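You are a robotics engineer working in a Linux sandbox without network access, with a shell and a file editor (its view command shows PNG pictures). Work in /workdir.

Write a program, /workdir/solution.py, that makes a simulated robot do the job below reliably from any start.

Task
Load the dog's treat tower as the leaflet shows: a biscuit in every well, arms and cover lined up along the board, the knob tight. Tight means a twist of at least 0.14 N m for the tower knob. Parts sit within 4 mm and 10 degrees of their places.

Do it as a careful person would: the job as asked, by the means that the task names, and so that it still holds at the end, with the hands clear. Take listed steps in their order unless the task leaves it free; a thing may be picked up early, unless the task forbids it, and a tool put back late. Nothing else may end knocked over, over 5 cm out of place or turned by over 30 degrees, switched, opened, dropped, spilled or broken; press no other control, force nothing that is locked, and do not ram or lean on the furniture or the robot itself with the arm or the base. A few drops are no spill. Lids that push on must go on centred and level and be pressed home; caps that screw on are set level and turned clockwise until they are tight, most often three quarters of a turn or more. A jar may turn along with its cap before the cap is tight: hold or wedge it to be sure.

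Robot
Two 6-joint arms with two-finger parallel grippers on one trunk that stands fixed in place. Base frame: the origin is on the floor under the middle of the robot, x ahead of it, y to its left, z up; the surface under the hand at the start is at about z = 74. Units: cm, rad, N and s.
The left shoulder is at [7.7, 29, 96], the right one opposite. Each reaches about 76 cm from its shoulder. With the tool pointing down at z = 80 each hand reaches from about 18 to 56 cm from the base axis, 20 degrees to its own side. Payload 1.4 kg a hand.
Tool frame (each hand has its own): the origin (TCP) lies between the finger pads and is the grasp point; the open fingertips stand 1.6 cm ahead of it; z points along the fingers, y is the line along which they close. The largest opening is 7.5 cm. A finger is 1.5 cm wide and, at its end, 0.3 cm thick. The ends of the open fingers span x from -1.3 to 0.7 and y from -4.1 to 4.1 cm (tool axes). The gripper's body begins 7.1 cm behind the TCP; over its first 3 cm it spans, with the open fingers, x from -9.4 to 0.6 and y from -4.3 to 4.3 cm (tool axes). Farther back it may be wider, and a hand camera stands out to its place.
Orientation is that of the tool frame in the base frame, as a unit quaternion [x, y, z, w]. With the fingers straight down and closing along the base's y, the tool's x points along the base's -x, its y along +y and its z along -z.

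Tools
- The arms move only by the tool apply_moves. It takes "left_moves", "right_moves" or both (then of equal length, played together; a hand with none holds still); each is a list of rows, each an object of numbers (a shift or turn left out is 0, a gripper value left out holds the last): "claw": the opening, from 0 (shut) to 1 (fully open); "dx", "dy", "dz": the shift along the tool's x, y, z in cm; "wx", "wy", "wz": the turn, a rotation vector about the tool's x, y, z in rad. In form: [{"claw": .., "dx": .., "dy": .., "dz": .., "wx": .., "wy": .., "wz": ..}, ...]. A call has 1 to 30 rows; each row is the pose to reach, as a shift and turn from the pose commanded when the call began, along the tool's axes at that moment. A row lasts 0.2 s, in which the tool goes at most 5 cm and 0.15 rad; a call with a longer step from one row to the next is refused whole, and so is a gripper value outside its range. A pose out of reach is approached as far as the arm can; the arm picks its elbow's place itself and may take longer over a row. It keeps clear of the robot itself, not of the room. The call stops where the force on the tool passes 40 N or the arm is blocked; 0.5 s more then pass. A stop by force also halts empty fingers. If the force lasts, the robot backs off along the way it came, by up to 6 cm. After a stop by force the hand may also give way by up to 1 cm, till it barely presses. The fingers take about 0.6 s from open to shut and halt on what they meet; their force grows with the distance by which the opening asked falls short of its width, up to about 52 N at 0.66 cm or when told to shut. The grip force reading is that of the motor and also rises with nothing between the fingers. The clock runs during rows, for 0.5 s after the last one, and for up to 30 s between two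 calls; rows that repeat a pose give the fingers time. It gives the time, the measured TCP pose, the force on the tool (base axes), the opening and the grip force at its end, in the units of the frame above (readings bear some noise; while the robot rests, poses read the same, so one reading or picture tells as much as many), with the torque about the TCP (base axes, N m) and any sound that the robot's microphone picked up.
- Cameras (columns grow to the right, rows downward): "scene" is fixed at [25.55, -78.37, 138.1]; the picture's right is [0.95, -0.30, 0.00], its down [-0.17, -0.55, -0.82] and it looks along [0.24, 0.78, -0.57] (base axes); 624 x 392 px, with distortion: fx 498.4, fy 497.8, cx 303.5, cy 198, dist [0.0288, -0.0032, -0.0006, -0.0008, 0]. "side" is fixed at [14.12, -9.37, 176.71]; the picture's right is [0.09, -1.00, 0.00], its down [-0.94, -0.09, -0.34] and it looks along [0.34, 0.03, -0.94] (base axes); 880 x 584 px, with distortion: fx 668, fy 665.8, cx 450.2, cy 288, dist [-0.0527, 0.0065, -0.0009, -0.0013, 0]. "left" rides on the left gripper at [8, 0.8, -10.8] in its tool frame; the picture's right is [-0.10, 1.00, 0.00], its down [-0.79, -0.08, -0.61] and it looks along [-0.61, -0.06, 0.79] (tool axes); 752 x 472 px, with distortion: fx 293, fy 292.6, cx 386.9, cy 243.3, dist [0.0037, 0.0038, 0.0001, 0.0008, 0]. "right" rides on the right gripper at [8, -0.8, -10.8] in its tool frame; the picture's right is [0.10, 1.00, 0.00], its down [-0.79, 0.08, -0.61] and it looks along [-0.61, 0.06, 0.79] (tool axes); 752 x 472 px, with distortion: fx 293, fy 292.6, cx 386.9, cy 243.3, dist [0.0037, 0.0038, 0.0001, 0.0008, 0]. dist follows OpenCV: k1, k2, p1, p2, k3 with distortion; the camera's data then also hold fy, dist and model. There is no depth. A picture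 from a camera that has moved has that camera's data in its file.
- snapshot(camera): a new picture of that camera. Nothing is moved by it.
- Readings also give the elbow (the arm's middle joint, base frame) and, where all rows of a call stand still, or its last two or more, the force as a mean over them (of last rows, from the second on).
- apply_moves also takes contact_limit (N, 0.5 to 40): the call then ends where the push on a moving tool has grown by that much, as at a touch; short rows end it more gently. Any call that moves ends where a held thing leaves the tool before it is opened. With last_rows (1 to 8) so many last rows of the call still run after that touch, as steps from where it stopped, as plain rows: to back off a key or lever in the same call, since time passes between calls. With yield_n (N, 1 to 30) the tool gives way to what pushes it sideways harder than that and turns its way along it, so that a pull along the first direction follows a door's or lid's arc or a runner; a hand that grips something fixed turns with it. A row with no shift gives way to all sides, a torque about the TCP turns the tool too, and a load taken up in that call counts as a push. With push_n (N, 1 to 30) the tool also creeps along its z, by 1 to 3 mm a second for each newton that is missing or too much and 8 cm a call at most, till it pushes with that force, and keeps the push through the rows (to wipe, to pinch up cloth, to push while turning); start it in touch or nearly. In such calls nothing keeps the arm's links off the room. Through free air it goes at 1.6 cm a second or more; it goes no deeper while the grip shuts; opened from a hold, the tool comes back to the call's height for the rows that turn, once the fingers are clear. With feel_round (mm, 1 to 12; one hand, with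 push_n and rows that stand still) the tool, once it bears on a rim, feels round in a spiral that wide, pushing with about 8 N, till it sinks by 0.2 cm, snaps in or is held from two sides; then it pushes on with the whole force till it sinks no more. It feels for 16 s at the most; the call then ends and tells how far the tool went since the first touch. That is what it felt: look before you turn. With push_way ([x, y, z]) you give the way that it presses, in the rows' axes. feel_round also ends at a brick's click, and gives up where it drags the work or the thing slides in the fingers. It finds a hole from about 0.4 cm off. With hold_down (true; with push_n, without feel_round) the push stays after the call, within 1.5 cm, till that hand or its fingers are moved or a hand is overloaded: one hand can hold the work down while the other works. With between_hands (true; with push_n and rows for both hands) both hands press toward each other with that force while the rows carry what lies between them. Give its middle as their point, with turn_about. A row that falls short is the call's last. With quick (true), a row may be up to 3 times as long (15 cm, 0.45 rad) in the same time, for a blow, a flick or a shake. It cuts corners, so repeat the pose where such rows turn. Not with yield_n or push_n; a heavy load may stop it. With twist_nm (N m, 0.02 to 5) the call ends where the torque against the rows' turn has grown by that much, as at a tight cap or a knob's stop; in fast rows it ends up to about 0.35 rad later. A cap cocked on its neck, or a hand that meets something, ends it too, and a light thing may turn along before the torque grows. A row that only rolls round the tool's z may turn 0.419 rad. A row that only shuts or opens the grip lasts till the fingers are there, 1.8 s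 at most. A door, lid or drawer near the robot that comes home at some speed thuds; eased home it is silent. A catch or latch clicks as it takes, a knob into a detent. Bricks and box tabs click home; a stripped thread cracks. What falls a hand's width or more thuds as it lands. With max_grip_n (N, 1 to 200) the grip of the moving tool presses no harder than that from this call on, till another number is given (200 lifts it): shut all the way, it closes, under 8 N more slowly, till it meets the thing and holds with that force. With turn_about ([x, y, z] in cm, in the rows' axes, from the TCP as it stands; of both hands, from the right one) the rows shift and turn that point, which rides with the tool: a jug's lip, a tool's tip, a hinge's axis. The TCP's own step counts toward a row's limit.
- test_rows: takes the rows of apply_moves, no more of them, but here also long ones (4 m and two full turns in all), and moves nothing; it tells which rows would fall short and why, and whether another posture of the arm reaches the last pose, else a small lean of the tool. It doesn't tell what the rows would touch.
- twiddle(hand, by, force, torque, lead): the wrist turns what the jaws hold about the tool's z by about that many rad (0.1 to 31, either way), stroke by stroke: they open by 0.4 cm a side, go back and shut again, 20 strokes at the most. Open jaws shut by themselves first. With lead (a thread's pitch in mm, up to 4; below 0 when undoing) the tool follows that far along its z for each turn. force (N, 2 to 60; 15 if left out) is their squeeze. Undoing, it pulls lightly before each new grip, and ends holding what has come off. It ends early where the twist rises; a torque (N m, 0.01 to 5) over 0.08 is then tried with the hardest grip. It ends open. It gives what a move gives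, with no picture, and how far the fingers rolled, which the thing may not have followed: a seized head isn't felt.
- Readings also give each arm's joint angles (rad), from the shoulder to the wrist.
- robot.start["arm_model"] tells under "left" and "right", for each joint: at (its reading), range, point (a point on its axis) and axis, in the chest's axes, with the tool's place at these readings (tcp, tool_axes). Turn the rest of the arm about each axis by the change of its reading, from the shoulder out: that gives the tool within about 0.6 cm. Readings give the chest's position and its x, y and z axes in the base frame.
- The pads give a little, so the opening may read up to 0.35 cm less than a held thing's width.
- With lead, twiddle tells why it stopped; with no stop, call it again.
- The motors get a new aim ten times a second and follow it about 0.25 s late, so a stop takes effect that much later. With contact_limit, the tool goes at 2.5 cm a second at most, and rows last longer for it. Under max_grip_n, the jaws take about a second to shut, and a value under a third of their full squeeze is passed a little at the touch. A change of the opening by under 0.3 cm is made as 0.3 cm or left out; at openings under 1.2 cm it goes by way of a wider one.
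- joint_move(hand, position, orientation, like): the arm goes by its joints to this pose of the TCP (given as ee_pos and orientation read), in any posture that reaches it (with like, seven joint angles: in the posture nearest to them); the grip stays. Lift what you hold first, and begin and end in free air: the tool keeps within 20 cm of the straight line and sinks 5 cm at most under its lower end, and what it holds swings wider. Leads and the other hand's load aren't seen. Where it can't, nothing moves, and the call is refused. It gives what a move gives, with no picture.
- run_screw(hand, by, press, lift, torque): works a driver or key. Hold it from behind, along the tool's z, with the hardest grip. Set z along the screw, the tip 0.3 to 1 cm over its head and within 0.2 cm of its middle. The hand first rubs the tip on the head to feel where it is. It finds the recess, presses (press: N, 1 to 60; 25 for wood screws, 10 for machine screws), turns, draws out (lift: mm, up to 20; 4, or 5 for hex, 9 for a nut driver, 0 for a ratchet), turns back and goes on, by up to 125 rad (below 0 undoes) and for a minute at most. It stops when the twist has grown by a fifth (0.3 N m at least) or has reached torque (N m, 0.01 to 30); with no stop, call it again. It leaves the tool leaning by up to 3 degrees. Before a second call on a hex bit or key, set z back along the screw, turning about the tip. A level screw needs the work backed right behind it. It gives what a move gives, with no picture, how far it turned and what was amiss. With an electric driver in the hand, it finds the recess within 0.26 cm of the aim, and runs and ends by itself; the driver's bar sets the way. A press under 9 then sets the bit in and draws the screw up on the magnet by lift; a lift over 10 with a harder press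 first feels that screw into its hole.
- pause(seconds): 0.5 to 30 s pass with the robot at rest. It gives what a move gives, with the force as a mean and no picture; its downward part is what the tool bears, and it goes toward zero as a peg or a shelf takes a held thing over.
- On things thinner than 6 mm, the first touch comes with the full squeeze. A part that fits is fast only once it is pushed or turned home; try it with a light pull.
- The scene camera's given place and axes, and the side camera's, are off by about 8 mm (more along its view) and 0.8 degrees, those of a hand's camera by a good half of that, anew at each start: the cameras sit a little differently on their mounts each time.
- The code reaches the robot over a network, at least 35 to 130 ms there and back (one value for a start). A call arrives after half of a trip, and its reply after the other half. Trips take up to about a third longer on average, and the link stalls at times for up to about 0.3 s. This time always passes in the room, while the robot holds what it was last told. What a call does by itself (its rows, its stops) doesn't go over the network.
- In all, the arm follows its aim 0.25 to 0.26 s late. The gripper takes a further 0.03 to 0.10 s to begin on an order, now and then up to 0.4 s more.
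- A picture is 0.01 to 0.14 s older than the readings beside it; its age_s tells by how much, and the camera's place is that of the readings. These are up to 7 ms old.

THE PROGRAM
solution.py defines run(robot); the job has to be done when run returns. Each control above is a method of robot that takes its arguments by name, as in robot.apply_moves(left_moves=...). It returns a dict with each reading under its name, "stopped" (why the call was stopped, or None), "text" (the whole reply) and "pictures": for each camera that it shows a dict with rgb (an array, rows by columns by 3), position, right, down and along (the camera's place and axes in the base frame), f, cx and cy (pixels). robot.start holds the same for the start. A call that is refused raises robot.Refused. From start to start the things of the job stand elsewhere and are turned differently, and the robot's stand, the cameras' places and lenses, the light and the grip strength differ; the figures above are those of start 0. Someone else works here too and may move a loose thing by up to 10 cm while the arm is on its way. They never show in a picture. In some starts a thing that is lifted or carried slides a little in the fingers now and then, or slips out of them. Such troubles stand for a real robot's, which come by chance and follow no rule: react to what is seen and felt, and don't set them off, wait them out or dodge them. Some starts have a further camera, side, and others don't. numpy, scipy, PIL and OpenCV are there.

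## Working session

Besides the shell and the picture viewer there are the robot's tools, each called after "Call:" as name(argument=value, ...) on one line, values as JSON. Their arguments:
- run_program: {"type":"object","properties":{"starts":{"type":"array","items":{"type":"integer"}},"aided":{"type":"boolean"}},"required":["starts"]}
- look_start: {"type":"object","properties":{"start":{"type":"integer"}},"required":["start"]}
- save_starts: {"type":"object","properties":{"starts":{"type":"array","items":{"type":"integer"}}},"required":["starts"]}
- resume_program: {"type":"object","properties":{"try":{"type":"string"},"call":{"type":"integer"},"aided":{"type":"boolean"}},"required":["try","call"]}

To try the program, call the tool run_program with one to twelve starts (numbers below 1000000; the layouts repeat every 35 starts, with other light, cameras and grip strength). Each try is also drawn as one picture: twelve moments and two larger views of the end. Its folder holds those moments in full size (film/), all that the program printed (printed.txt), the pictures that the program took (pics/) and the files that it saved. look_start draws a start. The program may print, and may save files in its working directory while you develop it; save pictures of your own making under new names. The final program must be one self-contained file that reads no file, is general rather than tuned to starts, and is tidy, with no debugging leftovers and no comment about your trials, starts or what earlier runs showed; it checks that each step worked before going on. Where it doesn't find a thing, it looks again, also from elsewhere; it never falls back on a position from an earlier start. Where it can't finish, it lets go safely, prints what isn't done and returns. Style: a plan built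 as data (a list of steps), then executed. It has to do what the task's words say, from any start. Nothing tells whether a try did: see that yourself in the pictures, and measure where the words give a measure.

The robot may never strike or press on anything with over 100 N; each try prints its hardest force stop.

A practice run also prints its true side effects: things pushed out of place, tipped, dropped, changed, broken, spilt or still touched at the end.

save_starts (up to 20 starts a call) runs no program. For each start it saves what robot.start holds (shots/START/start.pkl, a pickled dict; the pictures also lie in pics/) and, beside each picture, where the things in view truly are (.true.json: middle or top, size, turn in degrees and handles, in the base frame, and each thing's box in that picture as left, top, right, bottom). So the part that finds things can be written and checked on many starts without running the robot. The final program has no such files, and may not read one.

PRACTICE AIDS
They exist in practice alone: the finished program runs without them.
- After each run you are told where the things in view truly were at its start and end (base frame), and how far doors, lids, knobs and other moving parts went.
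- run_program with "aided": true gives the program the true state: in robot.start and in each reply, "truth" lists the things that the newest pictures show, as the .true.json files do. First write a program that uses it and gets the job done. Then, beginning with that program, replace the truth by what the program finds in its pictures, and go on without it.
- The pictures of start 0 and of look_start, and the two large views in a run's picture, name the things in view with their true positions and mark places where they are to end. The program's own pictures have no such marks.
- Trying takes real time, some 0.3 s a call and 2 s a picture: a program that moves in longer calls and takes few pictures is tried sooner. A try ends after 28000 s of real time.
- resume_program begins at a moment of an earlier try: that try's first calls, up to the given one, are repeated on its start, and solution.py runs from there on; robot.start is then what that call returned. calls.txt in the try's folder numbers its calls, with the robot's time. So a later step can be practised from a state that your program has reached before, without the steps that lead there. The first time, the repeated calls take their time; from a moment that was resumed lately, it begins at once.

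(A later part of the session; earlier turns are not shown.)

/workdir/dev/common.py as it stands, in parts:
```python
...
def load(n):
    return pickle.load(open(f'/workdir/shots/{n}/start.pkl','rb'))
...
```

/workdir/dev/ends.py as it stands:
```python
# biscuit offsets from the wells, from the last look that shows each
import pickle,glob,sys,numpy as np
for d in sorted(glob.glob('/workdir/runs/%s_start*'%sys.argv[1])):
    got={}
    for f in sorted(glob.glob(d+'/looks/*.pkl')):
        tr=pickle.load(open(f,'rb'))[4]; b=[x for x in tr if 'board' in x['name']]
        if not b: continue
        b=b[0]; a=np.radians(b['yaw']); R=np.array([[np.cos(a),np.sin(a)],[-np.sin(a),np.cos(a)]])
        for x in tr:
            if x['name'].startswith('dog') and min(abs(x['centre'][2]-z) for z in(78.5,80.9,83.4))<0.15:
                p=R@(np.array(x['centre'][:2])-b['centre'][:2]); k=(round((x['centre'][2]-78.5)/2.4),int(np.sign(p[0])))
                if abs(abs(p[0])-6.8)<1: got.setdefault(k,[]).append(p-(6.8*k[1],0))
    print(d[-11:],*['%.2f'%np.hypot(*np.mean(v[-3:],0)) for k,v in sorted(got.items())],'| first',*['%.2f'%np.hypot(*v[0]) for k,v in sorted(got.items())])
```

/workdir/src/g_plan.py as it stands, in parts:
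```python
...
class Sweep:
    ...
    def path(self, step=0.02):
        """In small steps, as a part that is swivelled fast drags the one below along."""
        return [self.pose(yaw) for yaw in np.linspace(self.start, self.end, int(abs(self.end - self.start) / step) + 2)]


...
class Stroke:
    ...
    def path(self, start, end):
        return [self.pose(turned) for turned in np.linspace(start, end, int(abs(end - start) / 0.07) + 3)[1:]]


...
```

Call:
run_program(starts=[3,10,24,19,6,27,31,33,34,8,25,23], aided=true)

```text
start 3: the program ran to its end; ended at 1469 s after 858 calls; force stops 0; side effects: none; picture: runs/066_start3/film.png
truly, at the start (base frame, cm): treat tower board middle [58.5, -4.3, 80.4], turned -100.0 degrees; blue swivel arm middle [58.3, -25.0, 75.2], turned 2.0 degrees; dog biscuit middle [76.2, 22.8, 74.7], turned -18.0 degrees; dog biscuit middle [41.1, 5.9, 74.7], turned 98.0 degrees; yellow swivel arm middle [36.4, 19.2, 75.2], turned 115.0 degrees; dog biscuit middle [42.7, -26.5, 74.7], turned -14.0 degrees; dog biscuit middle [38.5, -2.4, 74.7], turned -179.0 degrees; green swivel arm middle [63.8, -40.3, 75.2], turned 13.0 degrees; dog biscuit middle [26.2, -19.0, 74.7], turned -179.0 degrees; dog biscuit middle [38.7, -11.6, 74.7], turned -149.0 degrees; white swivel cover middle [59.8, 17.9, 74.7], turned 2.0 degrees; tower knob middle [41.4, -19.9, 75.2], turned -97.0 degrees
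truly, at the end (base frame, cm): treat tower board middle [58.6, -4.3, 80.4], turned -100.0 degrees; blue swivel arm middle [58.6, -4.2, 78.4], turned 80.0 degrees; dog biscuit middle [57.1, -10.7, 83.4], turned -79.0 degrees; dog biscuit middle [59.8, 2.4, 80.9], turned 61.0 degrees; yellow swivel arm middle [58.6, -4.2, 80.8], turned 80.0 degrees; dog biscuit middle [57.3, -10.7, 80.9], turned 151.0 degrees; green swivel arm middle [58.6, -4.3, 83.2], turned 79.0 degrees; dog biscuit middle [59.9, 2.6, 78.5], turned -94.0 degrees; dog biscuit middle [60.0, 2.5, 83.4], turned -169.0 degrees; white swivel cover middle [58.6, -4.3, 85.1], turned -101.0 degrees; tower knob middle [58.6, -4.3, 87.1], turned -35.0 degrees; scrap tray middle [48.0, -57.2, 75.1], turned -90.0 degrees; thumb nut middle [48.5, -75.0, 86.0], turned -90.0 degrees
The treat tower is loaded.

start 10: the program ran to its end; ended at 1591 s after 915 calls; force stops 0; side effects: none; picture: runs/066_start10/film.png
truly, at the start (base frame, cm): treat tower board middle [60.0, 1.4, 80.4], turned 91.0 degrees; blue swivel arm middle [62.4, -17.5, 75.2], turned 0.0 degrees; dog biscuit middle [44.5, -9.0, 74.7], turned 3.0 degrees; dog biscuit middle [36.3, -12.7, 74.7], turned 98.0 degrees; yellow swivel arm middle [60.0, 30.5, 75.2], turned 0.0 degrees; dog biscuit middle [54.5, 37.6, 74.7], turned -88.0 degrees; dog biscuit middle [39.6, -18.6, 74.7], turned 13.0 degrees; green swivel arm middle [68.1, -32.6, 75.2], turned 166.0 degrees; dog biscuit middle [42.7, 1.5, 74.7], turned 125.0 degrees; dog biscuit middle [40.7, 15.8, 74.7], turned -16.0 degrees; white swivel cover middle [59.1, 22.7, 74.7], turned 0.0 degrees; tower knob middle [41.5, -24.5, 75.2], turned 88.0 degrees
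truly, at the end (base frame, cm): treat tower board middle [59.9, 1.3, 80.4], turned 91.0 degrees; blue swivel arm middle [60.0, 1.3, 78.4], turned 92.0 degrees; dog biscuit middle [60.0, -5.5, 78.5], turned 4.0 degrees; dog biscuit middle [60.2, -5.5, 83.4], turned 101.0 degrees; yellow swivel arm middle [60.0, 1.3, 80.8], turned -88.0 degrees; dog biscuit middle [59.8, 8.0, 78.5], turned -146.0 degrees; dog biscuit middle [59.7, 7.9, 80.9], turned 44.0 degrees; green swivel arm middle [59.9, 1.3, 83.2], turned -89.0 degrees; dog biscuit middle [59.8, 8.1, 83.4], turned 68.0 degrees; dog biscuit middle [60.1, -5.4, 80.9], turned -40.0 degrees; white swivel cover middle [59.9, 1.3, 85.1], turned -88.0 degrees; tower knob middle [59.9, 1.3, 87.1], turned 100.0 degrees; scrap tray middle [53.0, -52.2, 75.1], turned -90.0 degrees; thumb nut middle [53.5, -70.0, 86.0], turned -90.0 degrees; stove fan head middle [51.7, -70.0, 83.0], turned -90.0 degrees
The treat tower is loaded.

start 24: the program ran to its end; ended at 1720 s after 1013 calls; force stops 0; side effects: none; picture: runs/066_start24/film.png
truly, at the start (base frame, cm): treat tower board middle [61.9, 5.7, 80.4], turned 92.0 degrees; blue swivel arm middle [64.6, -19.7, 75.2], turned 5.0 degrees; dog biscuit middle [31.3, -3.4, 74.7], turned 67.0 degrees; dog biscuit middle [35.1, 32.0, 74.7], turned 10.0 degrees; yellow swivel arm middle [57.7, 43.2, 75.2], turned -63.0 degrees; dog biscuit middle [37.0, -9.0, 74.7], turned 128.0 degrees; dog biscuit middle [37.6, 4.6, 74.7], turned 46.0 degrees; green swivel arm middle [47.2, -29.9, 75.2], turned -174.0 degrees; dog biscuit middle [38.2, -20.2, 74.7], turned -75.0 degrees; dog biscuit middle [27.6, 11.5, 74.7], turned -23.0 degrees;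 white swivel cover middle [59.5, 27.2, 74.7], turned -3.0 degrees; tower knob middle [47.0, -15.6, 75.2], turned -87.0 degrees
truly, at the end (base frame, cm): treat tower board middle [61.8, 5.7, 80.4], turned 91.0 degrees; blue swivel arm middle [61.8, 5.7, 78.4], turned 91.0 degrees; dog biscuit middle [62.0, -1.1, 78.5], turned 32.0 degrees; dog biscuit middle [62.1, 12.3, 78.5], turned -68.0 degrees; yellow swivel arm middle [61.8, 5.7, 80.8], turned 91.0 degrees; dog biscuit middle [62.1, -1.0, 83.4], turned -50.0 degrees; green swivel arm middle [61.8, 5.7, 83.2], turned -90.0 degrees; dog biscuit middle [61.7, 12.5, 80.9], turned -38.0 degrees; dog biscuit middle [61.9, 12.7, 83.4], turned 92.0 degrees; white swivel cover middle [61.8, 5.7, 85.1], turned -89.0 degrees; tower knob middle [61.8, 5.7, 87.1], turned -67.0 degrees; scrap tray middle [48.0, -47.2, 75.1], turned -90.0 degrees; thumb nut middle [48.5, -65.0, 86.0], turned -90.0 degrees; stove fan head middle [46.7, -65.0, 83.0], turned -90.0 degrees; new module middle [48.5, -65.0, 80.5], turned -90.0 degrees; stove fan foot middle [48.5, -65.0, 80.1], turned -90.0 degrees
yellow arm onto the post: the yellow arm isn't where it was
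yellow arm onto the post: the yellow arm isn't where it was
yellow arm onto the post: the left hand doesn't reach that far
knob tight: the parts had turned with the knob
The treat tower is loaded.

start 19: the program ran to its end; ended at 1882 s after 1101 calls; force stops 0; side effects: none; picture: runs/066_start19/film.png
truly, at the start (base frame, cm): treat tower board middle [56.5, -1.2, 80.4], turned -77.0 degrees; blue swivel arm middle [54.5, -23.1, 75.2], turned 0.0 degrees; dog biscuit middle [36.9, -3.2, 74.7], turned -89.0 degrees; dog biscuit middle [53.1, 21.5, 74.7], turned -166.0 degrees; yellow swivel arm middle [40.5, 36.2, 75.2], turned 52.0 degrees; dog biscuit middle [39.3, -9.5, 74.7], turned 145.0 degrees; dog biscuit middle [23.5, 9.6, 74.7], turned -17.0 degrees; green swivel arm middle [53.7, -35.9, 75.2], turned 27.0 degrees; dog biscuit middle [33.4, 13.5, 74.7], turned -27.0 degrees; dog biscuit middle [32.5, -14.9, 74.7], turned -120.0 degrees; white swivel cover middle [62.5, 28.9, 74.7], turned 87.0 degrees; tower knob middle [26.0, -11.7, 75.2], turned -106.0 degrees
truly, at the end (base frame, cm): treat tower board middle [56.0, -1.1, 80.4], turned -79.0 degrees; blue swivel arm middle [56.0, -1.1, 78.4], turned 102.0 degrees; dog biscuit middle [57.3, -7.9, 78.5], turned -78.0 degrees; dog biscuit middle [54.6, 5.4, 78.5], turned 105.0 degrees; yellow swivel arm middle [56.0, -1.1, 80.8], turned -79.0 degrees; dog biscuit middle [57.4, -7.8, 80.9], turned 110.0 degrees; dog biscuit middle [54.8, 5.7, 80.9], turned -136.0 degrees; green swivel arm middle [56.0, -1.1, 83.2], turned 101.0 degrees; dog biscuit middle [57.3, -7.7, 83.4], turned -166.0 degrees; dog biscuit middle [54.6, 5.6, 83.4], turned -78.0 degrees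; white swivel cover middle [56.0, -1.1, 85.1], turned -78.0 degrees; tower knob middle [56.0, -1.1, 87.1], turned -24.0 degrees; scrap tray middle [48.0, -52.2, 75.1], turned -90.0 degrees; thumb nut middle [48.5, -70.0, 86.0], turned -90.0 degrees; stove fan head middle [46.7, -70.0, 83.0], turned -90.0 degrees; new module middle [48.5, -70.0, 80.5], turned -90.0 degrees
yellow arm onto the post: stopped in row 6 (left hand): the held thing left the tool; the commanded pose is now the measured one
green arm onto the post: the green arm doesn't come to rest over its place
green arm onto the post: the green arm doesn't come to rest over its place
cover onto the post: stopped in row 6 (left hand): the held thing left the tool; the commanded pose is now the measured one
The treat tower is loaded.

start 6: the program ran to its end; ended at 1618 s after 878 calls; force stops 0; side effects: none; picture: runs/066_start6/film.png
truly, at the start (base frame, cm): treat tower board middle [61.2, 8.8, 80.4], turned 91.0 degrees; blue swivel arm middle [64.2, -11.5, 75.2], turned -5.0 degrees; dog biscuit middle [32.8, 9.7, 74.7], turned -15.0 degrees; dog biscuit middle [45.9, -4.4, 74.7], turned 167.0 degrees; yellow swivel arm middle [59.2, 40.9, 75.2], turned -35.0 degrees; dog biscuit middle [44.8, 19.6, 74.7], turned 157.0 degrees; dog biscuit middle [44.7, 1.9, 74.7], turned -58.0 degrees; green swivel arm middle [66.4, -27.0, 75.2], turned 76.0 degrees; dog biscuit middle [45.1, 12.2, 74.7], turned 28.0 degrees; dog biscuit middle [40.7, -9.8, 74.7], turned 75.0 degrees; white swivel cover middle [37.6, 29.2, 74.7], turned 90.0 degrees; tower knob middle [51.7, -21.8, 75.2], turned -107.0 degrees; scrap tray middle [53.0, -42.2, 75.1], turned -90.0 degrees
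truly, at the end (base frame, cm): treat tower board middle [61.3, 8.8, 80.4], turned 91.0 degrees; blue swivel arm middle [61.2, 8.7, 78.4], turned 91.0 degrees; dog biscuit middle [61.3, 15.2, 78.5], turned 31.0 degrees; dog biscuit middle [61.5, 2.0, 78.5], turned 102.0 degrees; yellow swivel arm middle [61.3, 8.7, 80.8], turned -89.0 degrees; dog biscuit middle [61.0, 15.5, 83.4], turned -172.0 degrees; dog biscuit middle [61.2, 15.5, 80.9], turned -13.0 degrees; green swivel arm middle [61.3, 8.8, 83.2], turned 91.0 degrees; dog biscuit middle [61.5, 2.0, 83.4], turned 86.0 degrees; dog biscuit middle [61.5, 2.0, 80.9], turned 0.0 degrees; white swivel cover middle [61.2, 8.8, 85.1], turned -85.0 degrees; tower knob middle [61.3, 8.8, 87.1], turned -29.0 degrees; scrap tray middle [53.0, -42.2, 75.1], turned -90.0 degrees; thumb nut middle [53.5, -60.0, 86.0], turned -90.0 degrees; stove fan head middle [51.7, -60.0, 83.0], turned -90.0 degrees; new module middle [53.5, -60.0, 80.5], turned -90.0 degrees
first biscuit into the blue arm: the biscuit has been moved
knob onto the stud: the right hand doesn't reach that far
The treat tower is loaded.

start 27: the program ran to its end; ended at 1438 s after 852 calls; force stops 0; side effects: none; picture: runs/066_start27/film.png
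truly, at the start (base frame, cm): treat tower board middle [58.9, -8.9, 80.4], turned -82.0 degrees; blue swivel arm middle [39.6, -30.8, 75.2], turned 7.0 degrees; dog biscuit middle [45.1, 2.3, 74.7], turned 168.0 degrees; dog biscuit middle [44.0, -11.2, 74.7], turned 58.0 degrees; yellow swivel arm middle [55.7, 24.9, 75.2], turned 4.0 degrees; dog biscuit middle [59.7, 34.5, 74.7], turned -125.0 degrees; dog biscuit middle [44.0, 9.6, 74.7], turned 104.0 degrees; green swivel arm middle [72.1, -44.6, 75.2], turned 77.0 degrees; dog biscuit middle [37.0, 5.0, 74.7], turned 56.0 degrees; dog biscuit middle [39.8, -3.5, 74.7], turned 24.0 degrees; white swivel cover middle [57.5, 13.7, 74.7], turned 13.0 degrees; tower knob middle [41.9, -18.0, 75.2], turned -169.0 degrees
truly, at the end (base frame, cm): treat tower board middle [58.8, -9.0, 80.4], turned -83.0 degrees; blue swivel arm middle [58.8, -9.0, 78.4], turned 96.0 degrees; dog biscuit middle [59.6, -15.7, 80.9], turned 155.0 degrees; dog biscuit middle [59.5, -15.6, 83.4], turned 23.0 degrees; yellow swivel arm middle [58.8, -8.9, 80.8], turned -83.0 degrees; dog biscuit middle [58.0, -2.4, 78.5], turned -178.0 degrees; dog biscuit middle [59.6, -15.7, 78.5], turned 109.0 degrees; green swivel arm middle [58.8, -8.9, 83.2], turned 96.0 degrees; dog biscuit middle [58.0, -2.2, 80.9], turned 14.0 degrees; dog biscuit middle [58.0, -2.2, 83.4], turned 22.0 degrees; white swivel cover middle [58.8, -8.9, 85.1], turned -82.0 degrees; tower knob middle [58.8, -9.0, 87.1], turned 155.0 degrees; scrap tray middle [48.0, -57.2, 75.1], turned -90.0 degrees; thumb nut middle [48.5, -75.0, 86.0], turned -90.0 degrees
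The treat tower is loaded.

start 31: the program ran to its end; ended at 1490 s after 856 calls; force stops 0; side effects: none; picture: runs/066_start31/film.png
truly, at the start (base frame, cm): treat tower board middle [55.8, 3.7, 80.4], turned -111.0 degrees; blue swivel arm middle [37.3, -21.7, 75.2], turned -173.0 degrees; dog biscuit middle [50.0, 25.0, 74.7], turned 4.0 degrees; dog biscuit middle [36.7, 16.1, 74.7], turned 101.0 degrees; yellow swivel arm middle [72.6, 38.2, 75.2], turned 130.0 degrees; dog biscuit middle [29.8, -2.5, 74.7], turned -158.0 degrees; dog biscuit middle [33.5, 30.2, 74.7], turned -158.0 degrees; green swivel arm middle [44.0, -32.7, 75.2], turned 173.0 degrees; dog biscuit middle [43.9, 25.3, 74.7], turned 155.0 degrees; dog biscuit middle [55.6, -19.0, 74.7], turned 99.0 degrees; white swivel cover middle [49.8, 41.2, 74.7], turned 75.0 degrees; tower knob middle [36.4, -4.7, 75.2], turned -62.0 degrees
truly, at the end (base frame, cm): treat tower board middle [55.7, 3.7, 80.4], turned -111.0 degrees; blue swivel arm middle [55.7, 3.7, 78.4], turned -111.0 degrees; dog biscuit middle [53.5, -2.7, 83.4], turned 24.0 degrees; dog biscuit middle [58.2, 10.0, 83.4], turned 137.0 degrees; yellow swivel arm middle [55.7, 3.7, 80.8], turned 69.0 degrees; dog biscuit middle [58.2, 10.0, 80.9], turned -95.0 degrees; dog biscuit middle [53.3, -2.7, 80.9], turned 85.0 degrees; green swivel arm middle [55.7, 3.7, 83.2], turned -110.0 degrees; dog biscuit middle [58.1, 10.0, 78.5], turned 174.0 degrees; dog biscuit middle [53.2, -2.4, 78.5], turned 99.0 degrees; white swivel cover middle [55.7, 3.7, 85.1], turned -109.0 degrees; tower knob middle [55.7, 3.7, 87.1], turned 30.0 degrees; scrap tray middle [48.0, -47.2, 75.1], turned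 -90.0 degrees; thumb nut middle [48.5, -65.0, 86.0], turned -90.0 degrees; stove fan head middle [46.7, -65.0, 83.0], turned -90.0 degrees; new module middle [48.5, -65.0, 80.5], turned -90.0 degrees
blue arm onto the post: stopped in row 5 (right hand): the held thing left the tool; the commanded pose is now the measured one
knob onto the stud: the knob doesn't come to rest over its place
The treat tower is loaded.

start 33: the program ran to its end; ended at 1460 s after 859 calls; force stops 0; side effects: none; picture: runs/066_start33/film.png
truly, at the start (base frame, cm): treat tower board middle [59.5, -6.3, 80.4], turned -94.0 degrees; blue swivel arm middle [60.8, -26.7, 75.2], turned -2.0 degrees; dog biscuit middle [40.8, 15.3, 74.7], turned 77.0 degrees; dog biscuit middle [53.2, 22.1, 74.7], turned -40.0 degrees; yellow swivel arm middle [60.3, 33.5, 75.2], turned -12.0 degrees; dog biscuit middle [45.6, -30.5, 74.7], turned 34.0 degrees; dog biscuit middle [39.5, -1.5, 74.7], turned 11.0 degrees; green swivel arm middle [63.3, -36.1, 75.2], turned 175.0 degrees; dog biscuit middle [44.9, -23.7, 74.7], turned 124.0 degrees; dog biscuit middle [40.6, -8.2, 74.7], turned 112.0 degrees; white swivel cover middle [56.9, 13.0, 74.7], turned 0.0 degrees; tower knob middle [31.1, -22.6, 75.2], turned -127.0 degrees; scrap tray middle [53.0, -57.2, 75.1], turned -90.0 degrees; thumb nut middle [53.5, -75.0, 86.0], turned -90.0 degrees; stove fan head middle [51.7, -75.0, 83.0], turned -90.0 degrees
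truly, at the end (base frame, cm): treat tower board middle [59.6, -6.3, 80.4], turned -95.0 degrees; blue swivel arm middle [59.6, -6.3, 78.4], turned 86.0 degrees; dog biscuit middle [59.0, -13.0, 83.4], turned 53.0 degrees; dog biscuit middle [60.1, 0.5, 78.5], turned -84.0 degrees; yellow swivel arm middle [59.6, -6.3, 80.8], turned -94.0 degrees; dog biscuit middle [59.1, -13.1, 80.9], turned 9.0 degrees; dog biscuit middle [60.2, 0.4, 80.9], turned -13.0 degrees; green swivel arm middle [59.6, -6.3, 83.2], turned -95.0 degrees; dog biscuit middle [59.0, -13.1, 78.5], turned 106.0 degrees; dog biscuit middle [60.2, 0.3, 83.4], turned 170.0 degrees; white swivel cover middle [59.6, -6.3, 85.1], turned -93.0 degrees; tower knob middle [59.6, -6.3, 87.1], turned -150.0 degrees; scrap tray middle [53.0, -57.2, 75.1], turned -90.0 degrees
green arm onto the post: the green arm has been moved
The treat tower is loaded.

start 34: the program ran to its end; ended at 1540 s after 914 calls; force stops 0; side effects: none; picture: runs/066_start34/film.png
truly, at the start (base frame, cm): treat tower board middle [62.1, 5.7, 80.4], turned -81.0 degrees; blue swivel arm middle [59.3, -15.9, 75.2], turned -2.0 degrees; dog biscuit middle [45.8, 6.6, 74.7], turned -172.0 degrees; dog biscuit middle [40.8, 30.9, 74.7], turned 96.0 degrees; yellow swivel arm middle [69.3, 41.5, 75.2], turned 30.0 degrees; dog biscuit middle [47.5, -5.9, 74.7], turned -55.0 degrees; dog biscuit middle [37.7, -5.7, 74.7], turned 136.0 degrees; green swivel arm middle [66.2, -30.6, 75.2], turned 22.0 degrees; dog biscuit middle [43.9, 17.2, 74.7], turned -12.0 degrees; dog biscuit middle [50.9, -23.4, 74.7], turned -39.0 degrees; white swivel cover middle [56.5, 26.8, 74.7], turned 0.0 degrees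; tower knob middle [36.4, -17.6, 75.2], turned -162.0 degrees
truly, at the end (base frame, cm): treat tower board middle [56.9, 5.4, 80.4], turned -82.0 degrees; blue swivel arm middle [56.9, 5.4, 78.4], turned 98.0 degrees; dog biscuit middle [55.6, 11.8, 83.4], turned 90.0 degrees; dog biscuit middle [55.8, 12.1, 78.5], turned -71.0 degrees; yellow swivel arm middle [56.9, 5.4, 80.8], turned -81.0 degrees; dog biscuit middle [57.6, -1.4, 80.9], turned -84.0 degrees; dog biscuit middle [57.6, -1.5, 83.4], turned -161.0 degrees; green swivel arm middle [56.9, 5.4, 83.2], turned 99.0 degrees; dog biscuit middle [55.5, 12.1, 80.9], turned -48.0 degrees; dog biscuit middle [57.6, -1.5, 78.5], turned -70.0 degrees; white swivel cover middle [56.9, 5.3, 85.1], turned -81.0 degrees; tower knob middle [56.9, 5.4, 87.1], turned -129.0 degrees; scrap tray middle [53.0, -47.2, 75.1], turned -90.0 degrees; thumb nut middle [53.5, -65.0, 86.0], turned -90.0 degrees; stove fan head middle [51.7, -65.0, 83.0], turned -90.0 degrees; new module middle [53.5, -65.0, 80.5], turned -90.0 degrees
look the table over: the pictures don't agree
The treat tower is loaded.

start 8: the program ran to its end; ended at 1607 s after 964 calls; force stops 0; side effects: none; picture: runs/066_start8/film.png
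truly, at the start (base frame, cm): treat tower board middle [63.6, -2.3, 80.4], turned -94.0 degrees; blue swivel arm middle [65.5, -22.2, 75.2], turned -179.0 degrees; dog biscuit middle [51.7, 39.8, 74.7], turned -33.0 degrees; dog biscuit middle [46.3, 10.9, 74.7], turned -31.0 degrees; yellow swivel arm middle [57.2, 30.2, 75.2], turned -5.0 degrees; dog biscuit middle [44.4, -3.9, 74.7], turned -37.0 degrees; dog biscuit middle [46.2, -9.9, 74.7], turned 55.0 degrees; green swivel arm middle [51.8, -35.3, 75.2], turned -158.0 degrees; dog biscuit middle [50.3, -22.8, 74.7], turned 154.0 degrees; dog biscuit middle [32.8, -1.6, 74.7], turned -17.0 degrees; white swivel cover middle [56.1, 19.9, 74.7], turned 7.0 degrees; tower knob middle [40.9, -21.4, 75.2], turned -75.0 degrees; scrap tray middle [53.0, -52.2, 75.1], turned -90.0 degrees
truly, at the end (base frame, cm): treat tower board middle [63.4, -2.5, 80.4], turned -95.0 degrees; blue swivel arm middle [63.4, -2.5, 78.4], turned -96.0 degrees; dog biscuit middle [64.2, 4.2, 78.5], turned -70.0 degrees; dog biscuit middle [64.3, 4.3, 83.4], turned -57.0 degrees; yellow swivel arm middle [63.4, -2.4, 80.8], turned -95.0 degrees; dog biscuit middle [64.1, 4.3, 80.9], turned -86.0 degrees; dog biscuit middle [62.8, -9.2, 80.9], turned 59.0 degrees; green swivel arm middle [63.4, -2.5, 83.2], turned -96.0 degrees; dog biscuit middle [62.8, -9.3, 78.5], turned 149.0 degrees; dog biscuit middle [62.5, -9.2, 83.4], turned -58.0 degrees; white swivel cover middle [63.4, -2.4, 85.1], turned -95.0 degrees; tower knob middle [63.4, -2.5, 87.1], turned -64.0 degrees; scrap tray middle [53.0, -52.2, 75.1], turned -90.0 degrees; thumb nut middle [53.5, -70.0, 86.0], turned -90.0 degrees; stove fan head middle [51.7, -70.0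, 83.0], turned -90.0 degrees
The treat tower is loaded.

start 25: the program ran to its end; ended at 1516 s after 905 calls; force stops 0; side effects: none; picture: runs/066_start25/film.png
truly, at the start (base frame, cm): treat tower board middle [58.6, -6.9, 80.4], turned -90.0 degrees; blue swivel arm middle [55.0, -26.5, 75.2], turned 0.0 degrees; dog biscuit middle [36.9, -16.6, 74.7], turned -134.0 degrees; dog biscuit middle [45.3, -13.5, 74.7], turned 96.0 degrees; yellow swivel arm middle [61.6, 29.1, 75.2], turned 161.0 degrees; dog biscuit middle [40.3, -23.4, 74.7], turned 130.0 degrees; dog biscuit middle [35.5, 18.9, 74.7], turned -95.0 degrees; green swivel arm middle [51.5, -40.1, 75.2], turned 3.0 degrees; dog biscuit middle [39.6, 11.1, 74.7], turned 43.0 degrees; dog biscuit middle [43.6, -7.5, 74.7], turned 21.0 degrees; white swivel cover middle [54.8, 14.8, 74.7], turned -7.0 degrees; tower knob middle [34.4, -5.1, 75.2], turned 55.0 degrees
truly, at the end (base frame, cm): treat tower board middle [58.5, -6.9, 80.4], turned -90.0 degrees; blue swivel arm middle [58.5, -7.0, 78.4], turned 89.0 degrees; dog biscuit middle [58.4, -0.2, 80.9], turned -77.0 degrees; dog biscuit middle [58.7, -0.4, 78.5], turned 136.0 degrees; yellow swivel arm middle [58.5, -6.9, 80.8], turned 91.0 degrees; green swivel arm middle [58.5, -6.9, 83.2], turned 90.0 degrees; dog biscuit middle [58.5, -0.1, 83.4], turned -20.0 degrees; white swivel cover middle [58.5, -6.9, 85.1], turned -91.0 degrees; tower knob middle [58.5, -6.9, 87.1], turned 11.0 degrees; scrap tray middle [48.0, -57.2, 75.1], turned -90.0 degrees
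The treat tower is loaded.

start 23: the program ran to its end; ended at 1537 s after 870 calls; force stops 0; side effects: none; picture: runs/066_start23/film.png
truly, at the start (base frame, cm): treat tower board middle [67.0, -16.0, 80.4], turned 89.0 degrees; blue swivel arm middle [65.0, -37.0, 75.2], turned 3.0 degrees; dog biscuit middle [49.2, -26.8, 74.7], turned -116.0 degrees; dog biscuit middle [33.3, -25.9, 74.7], turned 139.0 degrees; yellow swivel arm middle [58.4, 22.3, 75.2], turned -19.0 degrees; dog biscuit middle [51.3, -14.9, 74.7], turned 98.0 degrees; dog biscuit middle [42.7, 9.1, 74.7], turned -132.0 degrees; green swivel arm middle [73.0, -51.6, 75.2], turned 151.0 degrees; dog biscuit middle [46.9, -50.4, 74.7], turned -179.0 degrees; dog biscuit middle [31.9, 6.0, 74.7], turned -135.0 degrees; white swivel cover middle [60.6, 7.0, 74.7], turned -26.0 degrees; tower knob middle [39.2, -11.4, 75.2], turned 31.0 degrees
truly, at the end (base frame, cm): treat tower board middle [66.7, -16.1, 80.4], turned 88.0 degrees; blue swivel arm middle [66.7, -16.1, 78.4], turned 88.0 degrees; dog biscuit middle [66.4, -22.9, 78.5], turned -118.0 degrees; dog biscuit middle [66.7, -9.5, 80.9], turned 96.0 degrees; yellow swivel arm middle [66.7, -16.1, 80.8], turned 88.0 degrees; dog biscuit middle [66.7, -9.3, 78.5], turned 91.0 degrees; green swivel arm middle [66.7, -16.1, 83.2], turned -92.0 degrees; dog biscuit middle [66.4, -22.8, 83.4], turned 179.0 degrees; dog biscuit middle [66.8, -9.4, 83.4], turned -171.0 degrees; white swivel cover middle [66.7, -16.1, 85.1], turned 89.0 degrees; tower knob middle [66.7, -16.1, 87.1], turned 25.0 degrees
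The treat tower is loaded.
```

```bash
cd /workdir && rm -rf src_old9 && cp -r src src_old9 && for s in 3 10 24 19 6 27 31 33 34 8 25 23; do echo "== $s"; grep -E "TROUBLE|STOP|SHORT|SITS NOT|crash|drag|set_down|SOUND|END" runs/066_start$s/log.txt | cut -c1-200; done; python dev/ends.py 066
```

```text
== 3
 858  1469 END cpu 65
== 10
 443   795   SITS NOT knob 0.0 [-0.04 -0.01 -0.02] [-6.9, 4.3, 2.9]
 915  1591 END cpu 66
== 24
 152   278 TROUBLE the yellow arm isn't where it was
 165   304 TROUBLE the yellow arm isn't where it was
 178   330 TROUBLE the left hand doesn't reach that far
 178   330  drag yellow arm
 188   350  drag yellow arm
 999  1695 TROUBLE the parts had turned with the knob
1013  1720 END cpu 75
== 19
 124   248 STOP stopped in row 6 (left hand): the held thing left the tool; the commanded pose is now the measured one
 124   248 TROUBLE stopped in row 6 (left hand): the held thing left the tool; the commanded pose is now the measured one
 289   524   SITS NOT green arm 0.3 [ 0.01  0.02 -1.57] [-0.3, -0.6, 0.0]
 328   576 TROUBLE the green arm doesn't come to rest over its place
 372   636 TROUBLE the green arm doesn't come to rest over its place
 488   833  drag cover
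 507   872 STOP stopped in row 6 (left hand): the held thing left the tool; the commanded pose is now the measured one
 507   872 TROUBLE stopped in row 6 (left hand): the held thing left the tool; the commanded pose is now the measured one
 626  1080   SITS NOT knob 0.0 [ 0.21  0.41 -0.09] [-2.9, 2.4, 3.2]
 637  1098   SITS NOT knob 0.0 [ 0.2   0.   -0.34] [-1.1, 0.7, -1.2]
 653  1122   SITS NOT knob 0.0 [-0.49  0.34 -0.02] [-3.7, 3.0, 1.2]
1101  1882 END cpu 77
== 6
  77   167 TROUBLE the biscuit has been moved
 260   484  drag green arm
 470   863 TROUBLE the right hand doesn't reach that far
 470   863  set_down
 504   947   SITS NOT knob 0.0 [-0.01  0.04 -0.06] [-7.3, 2.1, 2.4]
 878  1618 END cpu 83
== 27
 240   421  drag green arm
 852  1438 END cpu 66
== 31
  33    75 STOP stopped in row 5 (right hand): the held thing left the tool; the commanded pose is now the measured one
  33    75 TROUBLE stopped in row 5 (right hand): the held thing left the tool; the commanded pose is now the measured one
 123   229  drag yellow arm
 364   665   SITS NOT knob 0.0 [ 0.28 -0.29  0.22] [-2.8, 1.7, 3.7]
 369   676   SITS NOT knob 0.0 [ 0.39 -0.26  0.21] [-1.0, 0.9, 2.8]
 376   690   SITS NOT knob 0.0 [-0.28  0.02  0.01] [-1.3, 2.0, 2.8]
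 412   736 TROUBLE the knob doesn't come to rest over its place
 853  1484 TROUBLE the knob isn't where it was
 856  1490 END cpu 67
== 33
 202   377 TROUBLE the green arm has been moved
 859  1460 END cpu 63
== 34
  25    35 TROUBLE the pictures don't agree
 444   768   SITS NOT knob 0.0 [-0.12 -0.01 -0.09] [0.3, 0.8, 1.7]
 471   804   SITS NOT knob 0.0 [ 0.23 -0.12  0.15] [0.3, 0.7, 2.0]
 482   823   SITS NOT knob 0.0 [-0.09  0.04 -0.06] [1.1, -0.6, 0.6]
 914  1540 END cpu 92
== 8
 360   633   SITS NOT cover 0.3 [-0.02 -0.01  0.01] [-6.0, 5.5, 2.6]
 398   685   SITS NOT cover 0.3 [ 0.04 -0.06  0.09] [-3.3, 3.3, 3.1]
 964  1607 END cpu 64
== 25
 177   305   SITS NOT yellow arm 0.3 [ 0.54 -0.3  -1.  ] [-1.8, 0.8, -0.5]
 199   336   SITS NOT yellow arm 0.3 [ 0.45 -0.33 -1.17] [0.7, -0.1, 2.0]
 905  1516 END cpu 64
== 23
 126   242  set_down
 324   606  set_down
 870  1537 END cpu 117
066_start10 0.02 0.14 0.13 0.25 0.18 0.05 | first 0.12 0.24 0.18 0.21 0.21 0.08
066_start19 0.21 0.15 0.11 0.07 0.17 0.06 | first 0.04 0.10 0.22 0.17 0.17 0.17
066_start23 0.01 0.17 0.30 0.31 0.10 0.17 | first 0.02 0.22 0.22 0.38 0.21 0.15
066_start24 0.00 0.47 0.30 0.03 0.19 0.31 | first 0.35 0.57 0.11 0.16 0.26 0.12
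066_start25 0.27 0.14 0.17 0.20 0.07 0.14 | first 0.22 0.14 0.22 0.40 0.20 0.14
066_start27 0.23 0.06 0.11 0.06 0.10 0.20 | first 0.24 0.16 0.15 0.06 0.08 0.14
/066_start3 0.25 0.22 0.05 0.28 0.24 0.41 | first 0.24 0.46 0.24 0.15 0.43 0.46
066_start31 0.06 0.26 0.08 0.06 0.08 0.24 | first 0.15 0.16 0.16 0.16 0.06 0.28
066_start33 0.10 0.04 0.07 0.10 0.17 0.08 | first 0.08 0.08 0.24 0.08 0.19 0.09
066_start34 0.08 0.40 0.38 0.33 0.47 0.41 | first 0.04 0.24 0.09 0.18 0.22 0.25
/066_start6 0.08 0.42 0.08 0.11 0.08 0.21 | first 0.21 0.44 0.39 0.08 0.39 0.30
/066_start8 0.22 0.03 0.11 0.07 0.31 0.25 | first 0.24 0.13 0.15 0.08 0.43 0.33
```

View /workdir/runs/066_start34/film.png

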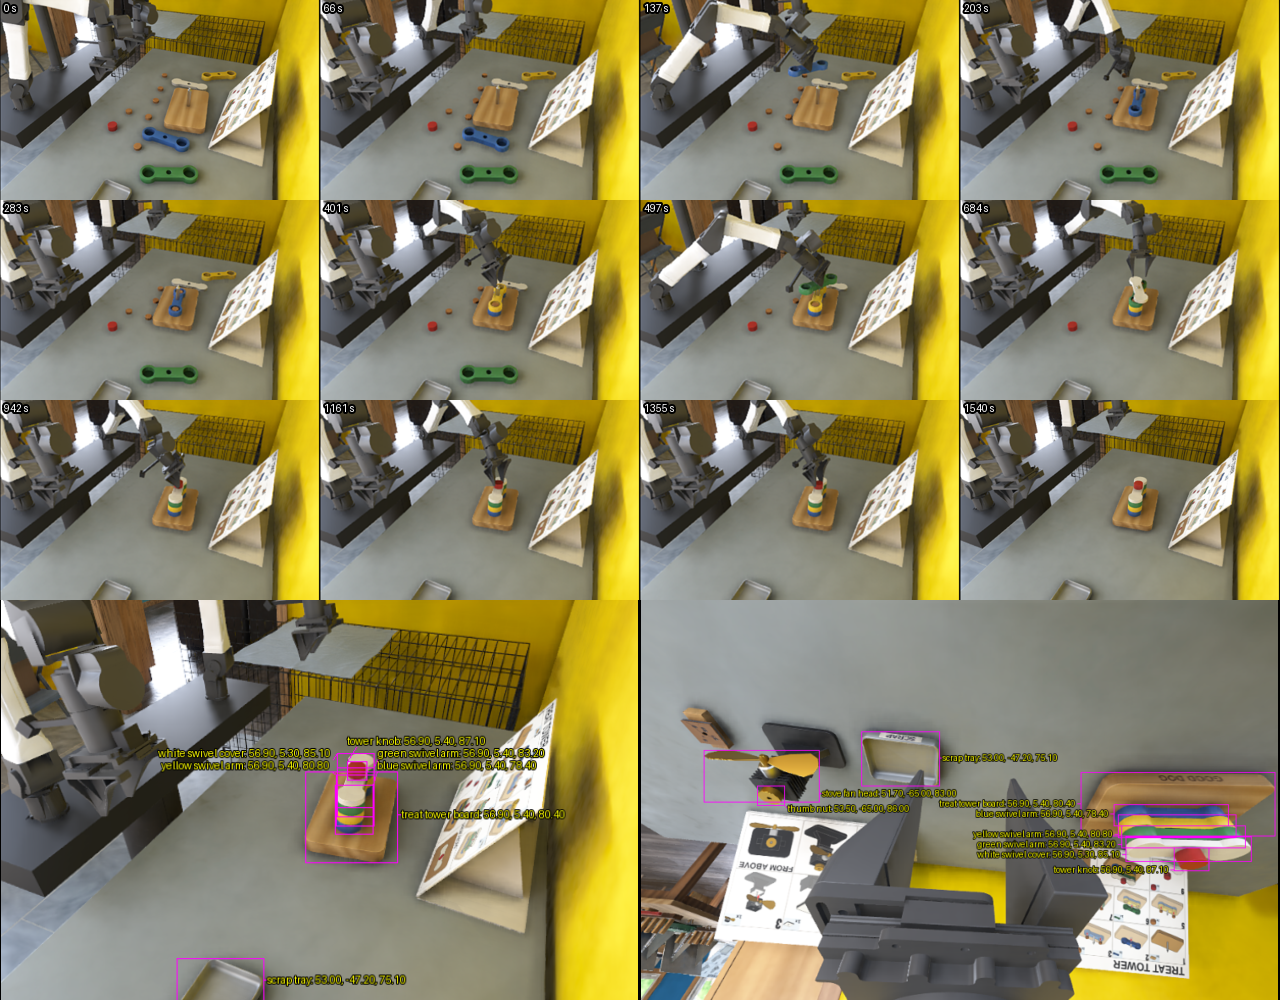

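```bash
cd /workdir && cat dev/ends.py; ls start0/pics; python -c "
import json
d=json.load(open('shots/0/pics/000_scene.true.json')) if __import__('os').path.exists('shots/0/pics/000_scene.true.json') else None
print(json.dumps(d)[:2500])"; ls shots | head
```

```text
# biscuit offsets from the wells, from the last look that shows each
import pickle,glob,sys,numpy as np
for d in sorted(glob.glob('/workdir/runs/%s_start*'%sys.argv[1])):
    got={}
    for f in sorted(glob.glob(d+'/looks/*.pkl')):
        tr=pickle.load(open(f,'rb'))[4]; b=[x for x in tr if 'board' in x['name']]
        if not b: continue
        b=b[0]; a=np.radians(b['yaw']); R=np.array([[np.cos(a),np.sin(a)],[-np.sin(a),np.cos(a)]])
        for x in tr:
            if x['name'].startswith('dog') and min(abs(x['centre'][2]-z) for z in(78.5,80.9,83.4))<0.15:
                p=R@(np.array(x['centre'][:2])-b['centre'][:2]); k=(round((x['centre'][2]-78.5)/2.4),int(np.sign(p[0])))
                if abs(abs(p[0])-6.8)<1: got.setdefault(k,[]).append(p-(6.8*k[1],0))
    print(d[-11:],*['%.2f'%np.hypot(*np.mean(v[-3:],0)) for k,v in sorted(got.items())],'| first',*['%.2f'%np.hypot(*v[0]) for k,v in sorted(got.items())])
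000_left.json
000_left.png
000_right.json
000_right.png
000_scene.json
000_scene.png
000_side.json
000_side.png
{"time_s": 0.0, "things": [{"name": "treat tower board", "centre": [62.0, -0.9, 80.4], "size": [28.0, 17.0, 12.9], "yaw": -79.0, "tilt": 0, "foot_top_z": [74.0, 86.9], "box": [301, 174, 436, 276]}, {"name": "blue swivel arm", "centre": [57.8, -21.2, 75.2], "size": [19.5, 5.8, 2.4], "yaw": -3.0, "tilt": 0, "foot_top_z": [74.0, 76.4], "box": [333, 269, 440, 317]}, {"name": "dog biscuit", "centre": [32.5, 5.8, 74.7], "size": [3.0, 3.0, 1.5], "yaw": -61.0, "tilt": 0, "foot_top_z": [74.0, 75.5], "box": [212, 224, 227, 238]}, {"name": "dog biscuit", "centre": [43.8, 10.2, 74.7], "size": [3.0, 3.0, 1.5], "yaw": 168.0, "tilt": 0, "foot_top_z": [74.0, 75.5], "box": [260, 204, 274, 216]}, {"name": "yellow swivel arm", "centre": [62.5, 29.1, 75.2], "size": [19.5, 5.8, 2.4], "yaw": 2.0, "tilt": 0, "foot_top_z": [74.0, 76.4], "box": [285, 143, 357, 170]}, {"name": "dog biscuit", "centre": [32.8, -4.4, 74.7], "size": [3.0, 3.0, 1.5], "yaw": 62.0, "tilt": 0, "foot_top_z": [74.0, 75.5], "box": [221, 254, 238, 270]}, {"name": "dog biscuit", "centre": [45.0, 3.1, 74.7], "size": [3.0, 3.0, 1.5], "yaw": 107.0, "tilt": 0, "foot_top_z": [74.0, 75.5], "box": [274, 221, 289, 234]}, {"name": "green swivel arm", "centre": [68.6, -33.4, 75.2], "size": [19.5, 5.8, 2.4], "yaw": 166.0, "tilt": 0, "foot_top_z": [74.0, 76.4], "box": [418, 309, 543, 351]}, {"name": "dog biscuit", "centre": [41.6, -15.1, 74.7], "size": [3.0, 3.0, 1.5], "yaw": 24.0, "tilt": 0, "foot_top_z": [74.0, 75.5], "box": [280, 281, 297, 298]}, {"name": "dog biscuit", "centre": [40.5, -6.5, 74.7], "size": [3.0, 3.0, 1.5], "yaw": 153.0, "tilt": 0, "foot_top_z": [74.0, 75.5], "box": [264, 253, 279, 268]}, {"name": "white swivel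 cover", "centre": [60.9, 20.9, 74.7], "size": [19.5, 5.8, 1.4], "yaw": 1.0, "tilt": 0, "foot_top_z": [74.0, 75.4], "box": [286, 161, 363, 187]}, {"name": "tower knob", "centre": [31.0, -13.3, 75.2], "size": [3.9, 3.9, 2.4], "yaw": -70.0, "tilt": 0, "foot_top_z": [74.0, 76.4], "box": [216, 281, 239, 306]}]}
0
1
10
11
12
13
14
15
16
17
```

```bash
cd /workdir && cat > dev/t80.py <<'E'
# history of each biscuit's offset in its well (arm frame), printed where it changes
import pickle,glob,sys,numpy as np,re
for d in sys.argv[1:]:
    d='/workdir/runs/'+d; print(d); last={}
    steps={};cur=''
    for l in open(d+'/log.txt'):
        if 'STEP' in l: cur=l.split('STEP')[1].strip()
        m=re.search(r' look (\d+) ',l)
        if m: steps[int(m.group(1))]=cur
    for f in sorted(glob.glob(d+'/looks/*.pkl')):
        n=int(f[-7:-4]); tr=pickle.load(open(f,'rb'))[4]; b=[x for x in tr if 'board' in x['name']]
        if not b: continue
        b=b[0]
        for x in tr:
            if x['name'].startswith('dog') and min(abs(x['centre'][2]-z) for z in(78.5,80.9,83.4))<0.15:
                lv=round((x['centre'][2]-78.5)/2.4); arm=[y for y in tr if y['name'].startswith(('blue','yellow','green')[lv])]
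                if not arm: continue
                arm=arm[0]; dy=(arm['yaw']-b['yaw']+90)%180-90; a=np.radians(b['yaw']+dy); R=np.array([[np.cos(a),np.sin(a)],[-np.sin(a),np.cos(a)]])
                p=R@(np.array(x['centre'][:2])-arm['centre'][:2]); k=(lv,int(np.sign(p[0]))); e=p-(6.8*k[1],0)
                if np.hypot(*e)<1 and (k not in last or np.hypot(*(e-last[k]))>0.17):
                    print('  look',n,steps.get(n),k,e.round(2),'%.2f'%np.hypot(*e),'armyaw',dy,'byaw',x['yaw'],'tilt',x['tilt']); last[k]=e
E
python dev/t80.py 066_start34 066_start24 066_start3 066_start6
```

```text
/workdir/runs/066_start34
  look 17 fill blue arm 1 (0, -1) [-0.01  0.1 ] 0.10 armyaw 2.0 byaw -68.0 tilt 0
  look 24 fill blue arm -1 (0, 1) [ 0.01 -0.1 ] 0.10 armyaw 2.0 byaw -68.0 tilt 0
  look 43 fill yellow arm 1 (1, 1) [-0.09  0.15] 0.18 armyaw 0.0 byaw -81.0 tilt 0
  look 49 fill yellow arm -1 (1, -1) [-0.09 -0.02] 0.09 armyaw 0.0 byaw -47.0 tilt 0
  look 67 fill green arm 1 (2, -1) [ 0.19 -0.05] 0.20 armyaw 1.0 byaw 91.0 tilt 0
  look 74 fill green arm -1 (2, 1) [0.11 0.  ] 0.11 armyaw 1.0 byaw -159.0 tilt 0
  look 88 line_up 1.5 (1, 1) [-0.11 -0.06] 0.13 armyaw 1.0 byaw -81.0 tilt 0
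  look 106 set_knob (2, 1) [ 0.15 -0.31] 0.35 armyaw 1.0 byaw -161.0 tilt 2
  look 107 set_knob (1, 1) [ 0.06 -0.17] 0.18 armyaw 0.0 byaw -83.0 tilt 0
  look 109 set_knob (2, -1) [ 0.25 -0.27] 0.37 armyaw 1.0 byaw 90.0 tilt 0
  look 109 set_knob (0, -1) [ 0.01 -0.16] 0.16 armyaw -1.0 byaw -71.0 tilt 0
  look 109 set_knob (1, 1) [ 0.03 -0.37] 0.37 armyaw 0.0 byaw -83.0 tilt 0
  look 109 set_knob (2, 1) [ 0.12 -0.51] 0.52 armyaw 1.0 byaw -160.0 tilt 0
  look 109 set_knob (1, -1) [-0.04 -0.33] 0.34 armyaw 0.0 byaw -47.0 tilt 0
  look 109 set_knob (0, 1) [ 0.12 -0.37] 0.38 armyaw -1.0 byaw -69.0 tilt 0
/workdir/runs/066_start24
  look 20 fill blue arm 1 (0, 1) [-0.2  -0.18] 0.27 armyaw -3.0 byaw -70.0 tilt 0
  look 28 fill blue arm -1 (0, -1) [-0.1  -0.02] 0.10 armyaw -3.0 byaw 31.0 tilt 0
  look 62 fill yellow arm 1 (1, -1) [ 0.  -0.3] 0.30 armyaw -2.0 byaw 63.0 tilt 0
  look 69 fill yellow arm -1 (1, 1) [0.1 0.3] 0.32 armyaw -2.0 byaw -38.0 tilt 0
  look 88 fill green arm 1 (2, 1) [ 0.11 -0.06] 0.12 armyaw 1.0 byaw 95.0 tilt 0
  look 96 fill green arm -1 (2, -1) [-0.02 -0.14] 0.14 armyaw 1.0 byaw -48.0 tilt 0
  look 119 set_knob (2, 1) [0.21 0.16] 0.26 armyaw 0.0 byaw 94.0 tilt 0
  look 127 tighten (2, -1) [ 0.19 -0.05] 0.20 armyaw 1.0 byaw -48.0 tilt 0
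  look 127 tighten (2, 1) [ 0.21 -0.07] 0.22 armyaw 1.0 byaw 95.0 tilt 0
  look 135 tighten (0, -1) [-0.   -0.18] 0.18 armyaw -1.0 byaw 33.0 tilt 0
  look 135 tighten (1, -1) [ 0.09 -0.48] 0.49 armyaw -1.0 byaw 65.0 tilt 0
  look 135 tighten (2, -1) [ 0.18 -0.25] 0.31 armyaw 1.0 byaw -47.0 tilt 0
  look 142 tighten (1, 1) [0.1  0.08] 0.13 armyaw -1.0 byaw -37.0 tilt 0
  look 152 tighten (0, 1) [-0.21 -0.42] 0.46 armyaw 0.0 byaw -68.0 tilt 0
/workdir/runs/066_start3
  look 18 fill blue arm 1 (0, -1) [0.05 0.11] 0.13 armyaw -1.0 byaw -95.0 tilt 0
  look 24 fill blue arm -1 (0, 1) [ 0.44 -0.02] 0.44 armyaw -1.0 byaw 67.0 tilt 0
  look 43 fill yellow arm 1 (1, -1) [0.05 0.11] 0.13 armyaw -1.0 byaw 60.0 tilt 0
  look 49 fill yellow arm -1 (1, 1) [-0.07 -0.02] 0.08 armyaw -1.0 byaw 150.0 tilt 0
  look 69 fill green arm 1 (2, -1) [0.01 0.07] 0.07 armyaw -3.0 byaw -170.0 tilt 0
  look 78 fill green arm -1 (2, 1) [-0.11 -0.1 ] 0.14 armyaw -3.0 byaw -81.0 tilt 0
  look 102 set_knob (2, 1) [-0.23 -0.25] 0.34 armyaw -1.0 byaw -79.0 tilt 0
  look 102 set_knob (0, -1) [-0.12  0.1 ] 0.16 armyaw 0.0 byaw -94.0 tilt 0
  look 119 tighten (0, 1) [ 0.34 -0.16] 0.37 armyaw 0.0 byaw 68.0 tilt 0
/workdir/runs/066_start6
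  look 19 fill blue arm 1 (0, 1) [-0.3 -0.1] 0.32 armyaw -1.0 byaw 30.0 tilt 0
  look 27 fill blue arm -1 (0, -1) [ 0.2 -0.1] 0.22 armyaw -1.0 byaw 102.0 tilt 0
  look 48 fill yellow arm 1 (1, -1) [ 0.09 -0.05] 0.10 armyaw 2.0 byaw 2.0 tilt 0
  look 54 fill yellow arm -1 (1, 1) [ 0.01 -0.06] 0.06 armyaw 2.0 byaw -11.0 tilt 0
  look 76 fill green arm 1 (2, 1) [0.02 0.14] 0.14 armyaw 2.0 byaw -171.0 tilt 0
  look 82 fill green arm -1 (2, -1) [-0.01 -0.04] 0.05 armyaw 2.0 byaw 88.0 tilt 0
  look 96 line_up 1.5 (0, 1) [-0.31 -0.34] 0.46 armyaw 2.0 byaw 32.0 tilt 0
```

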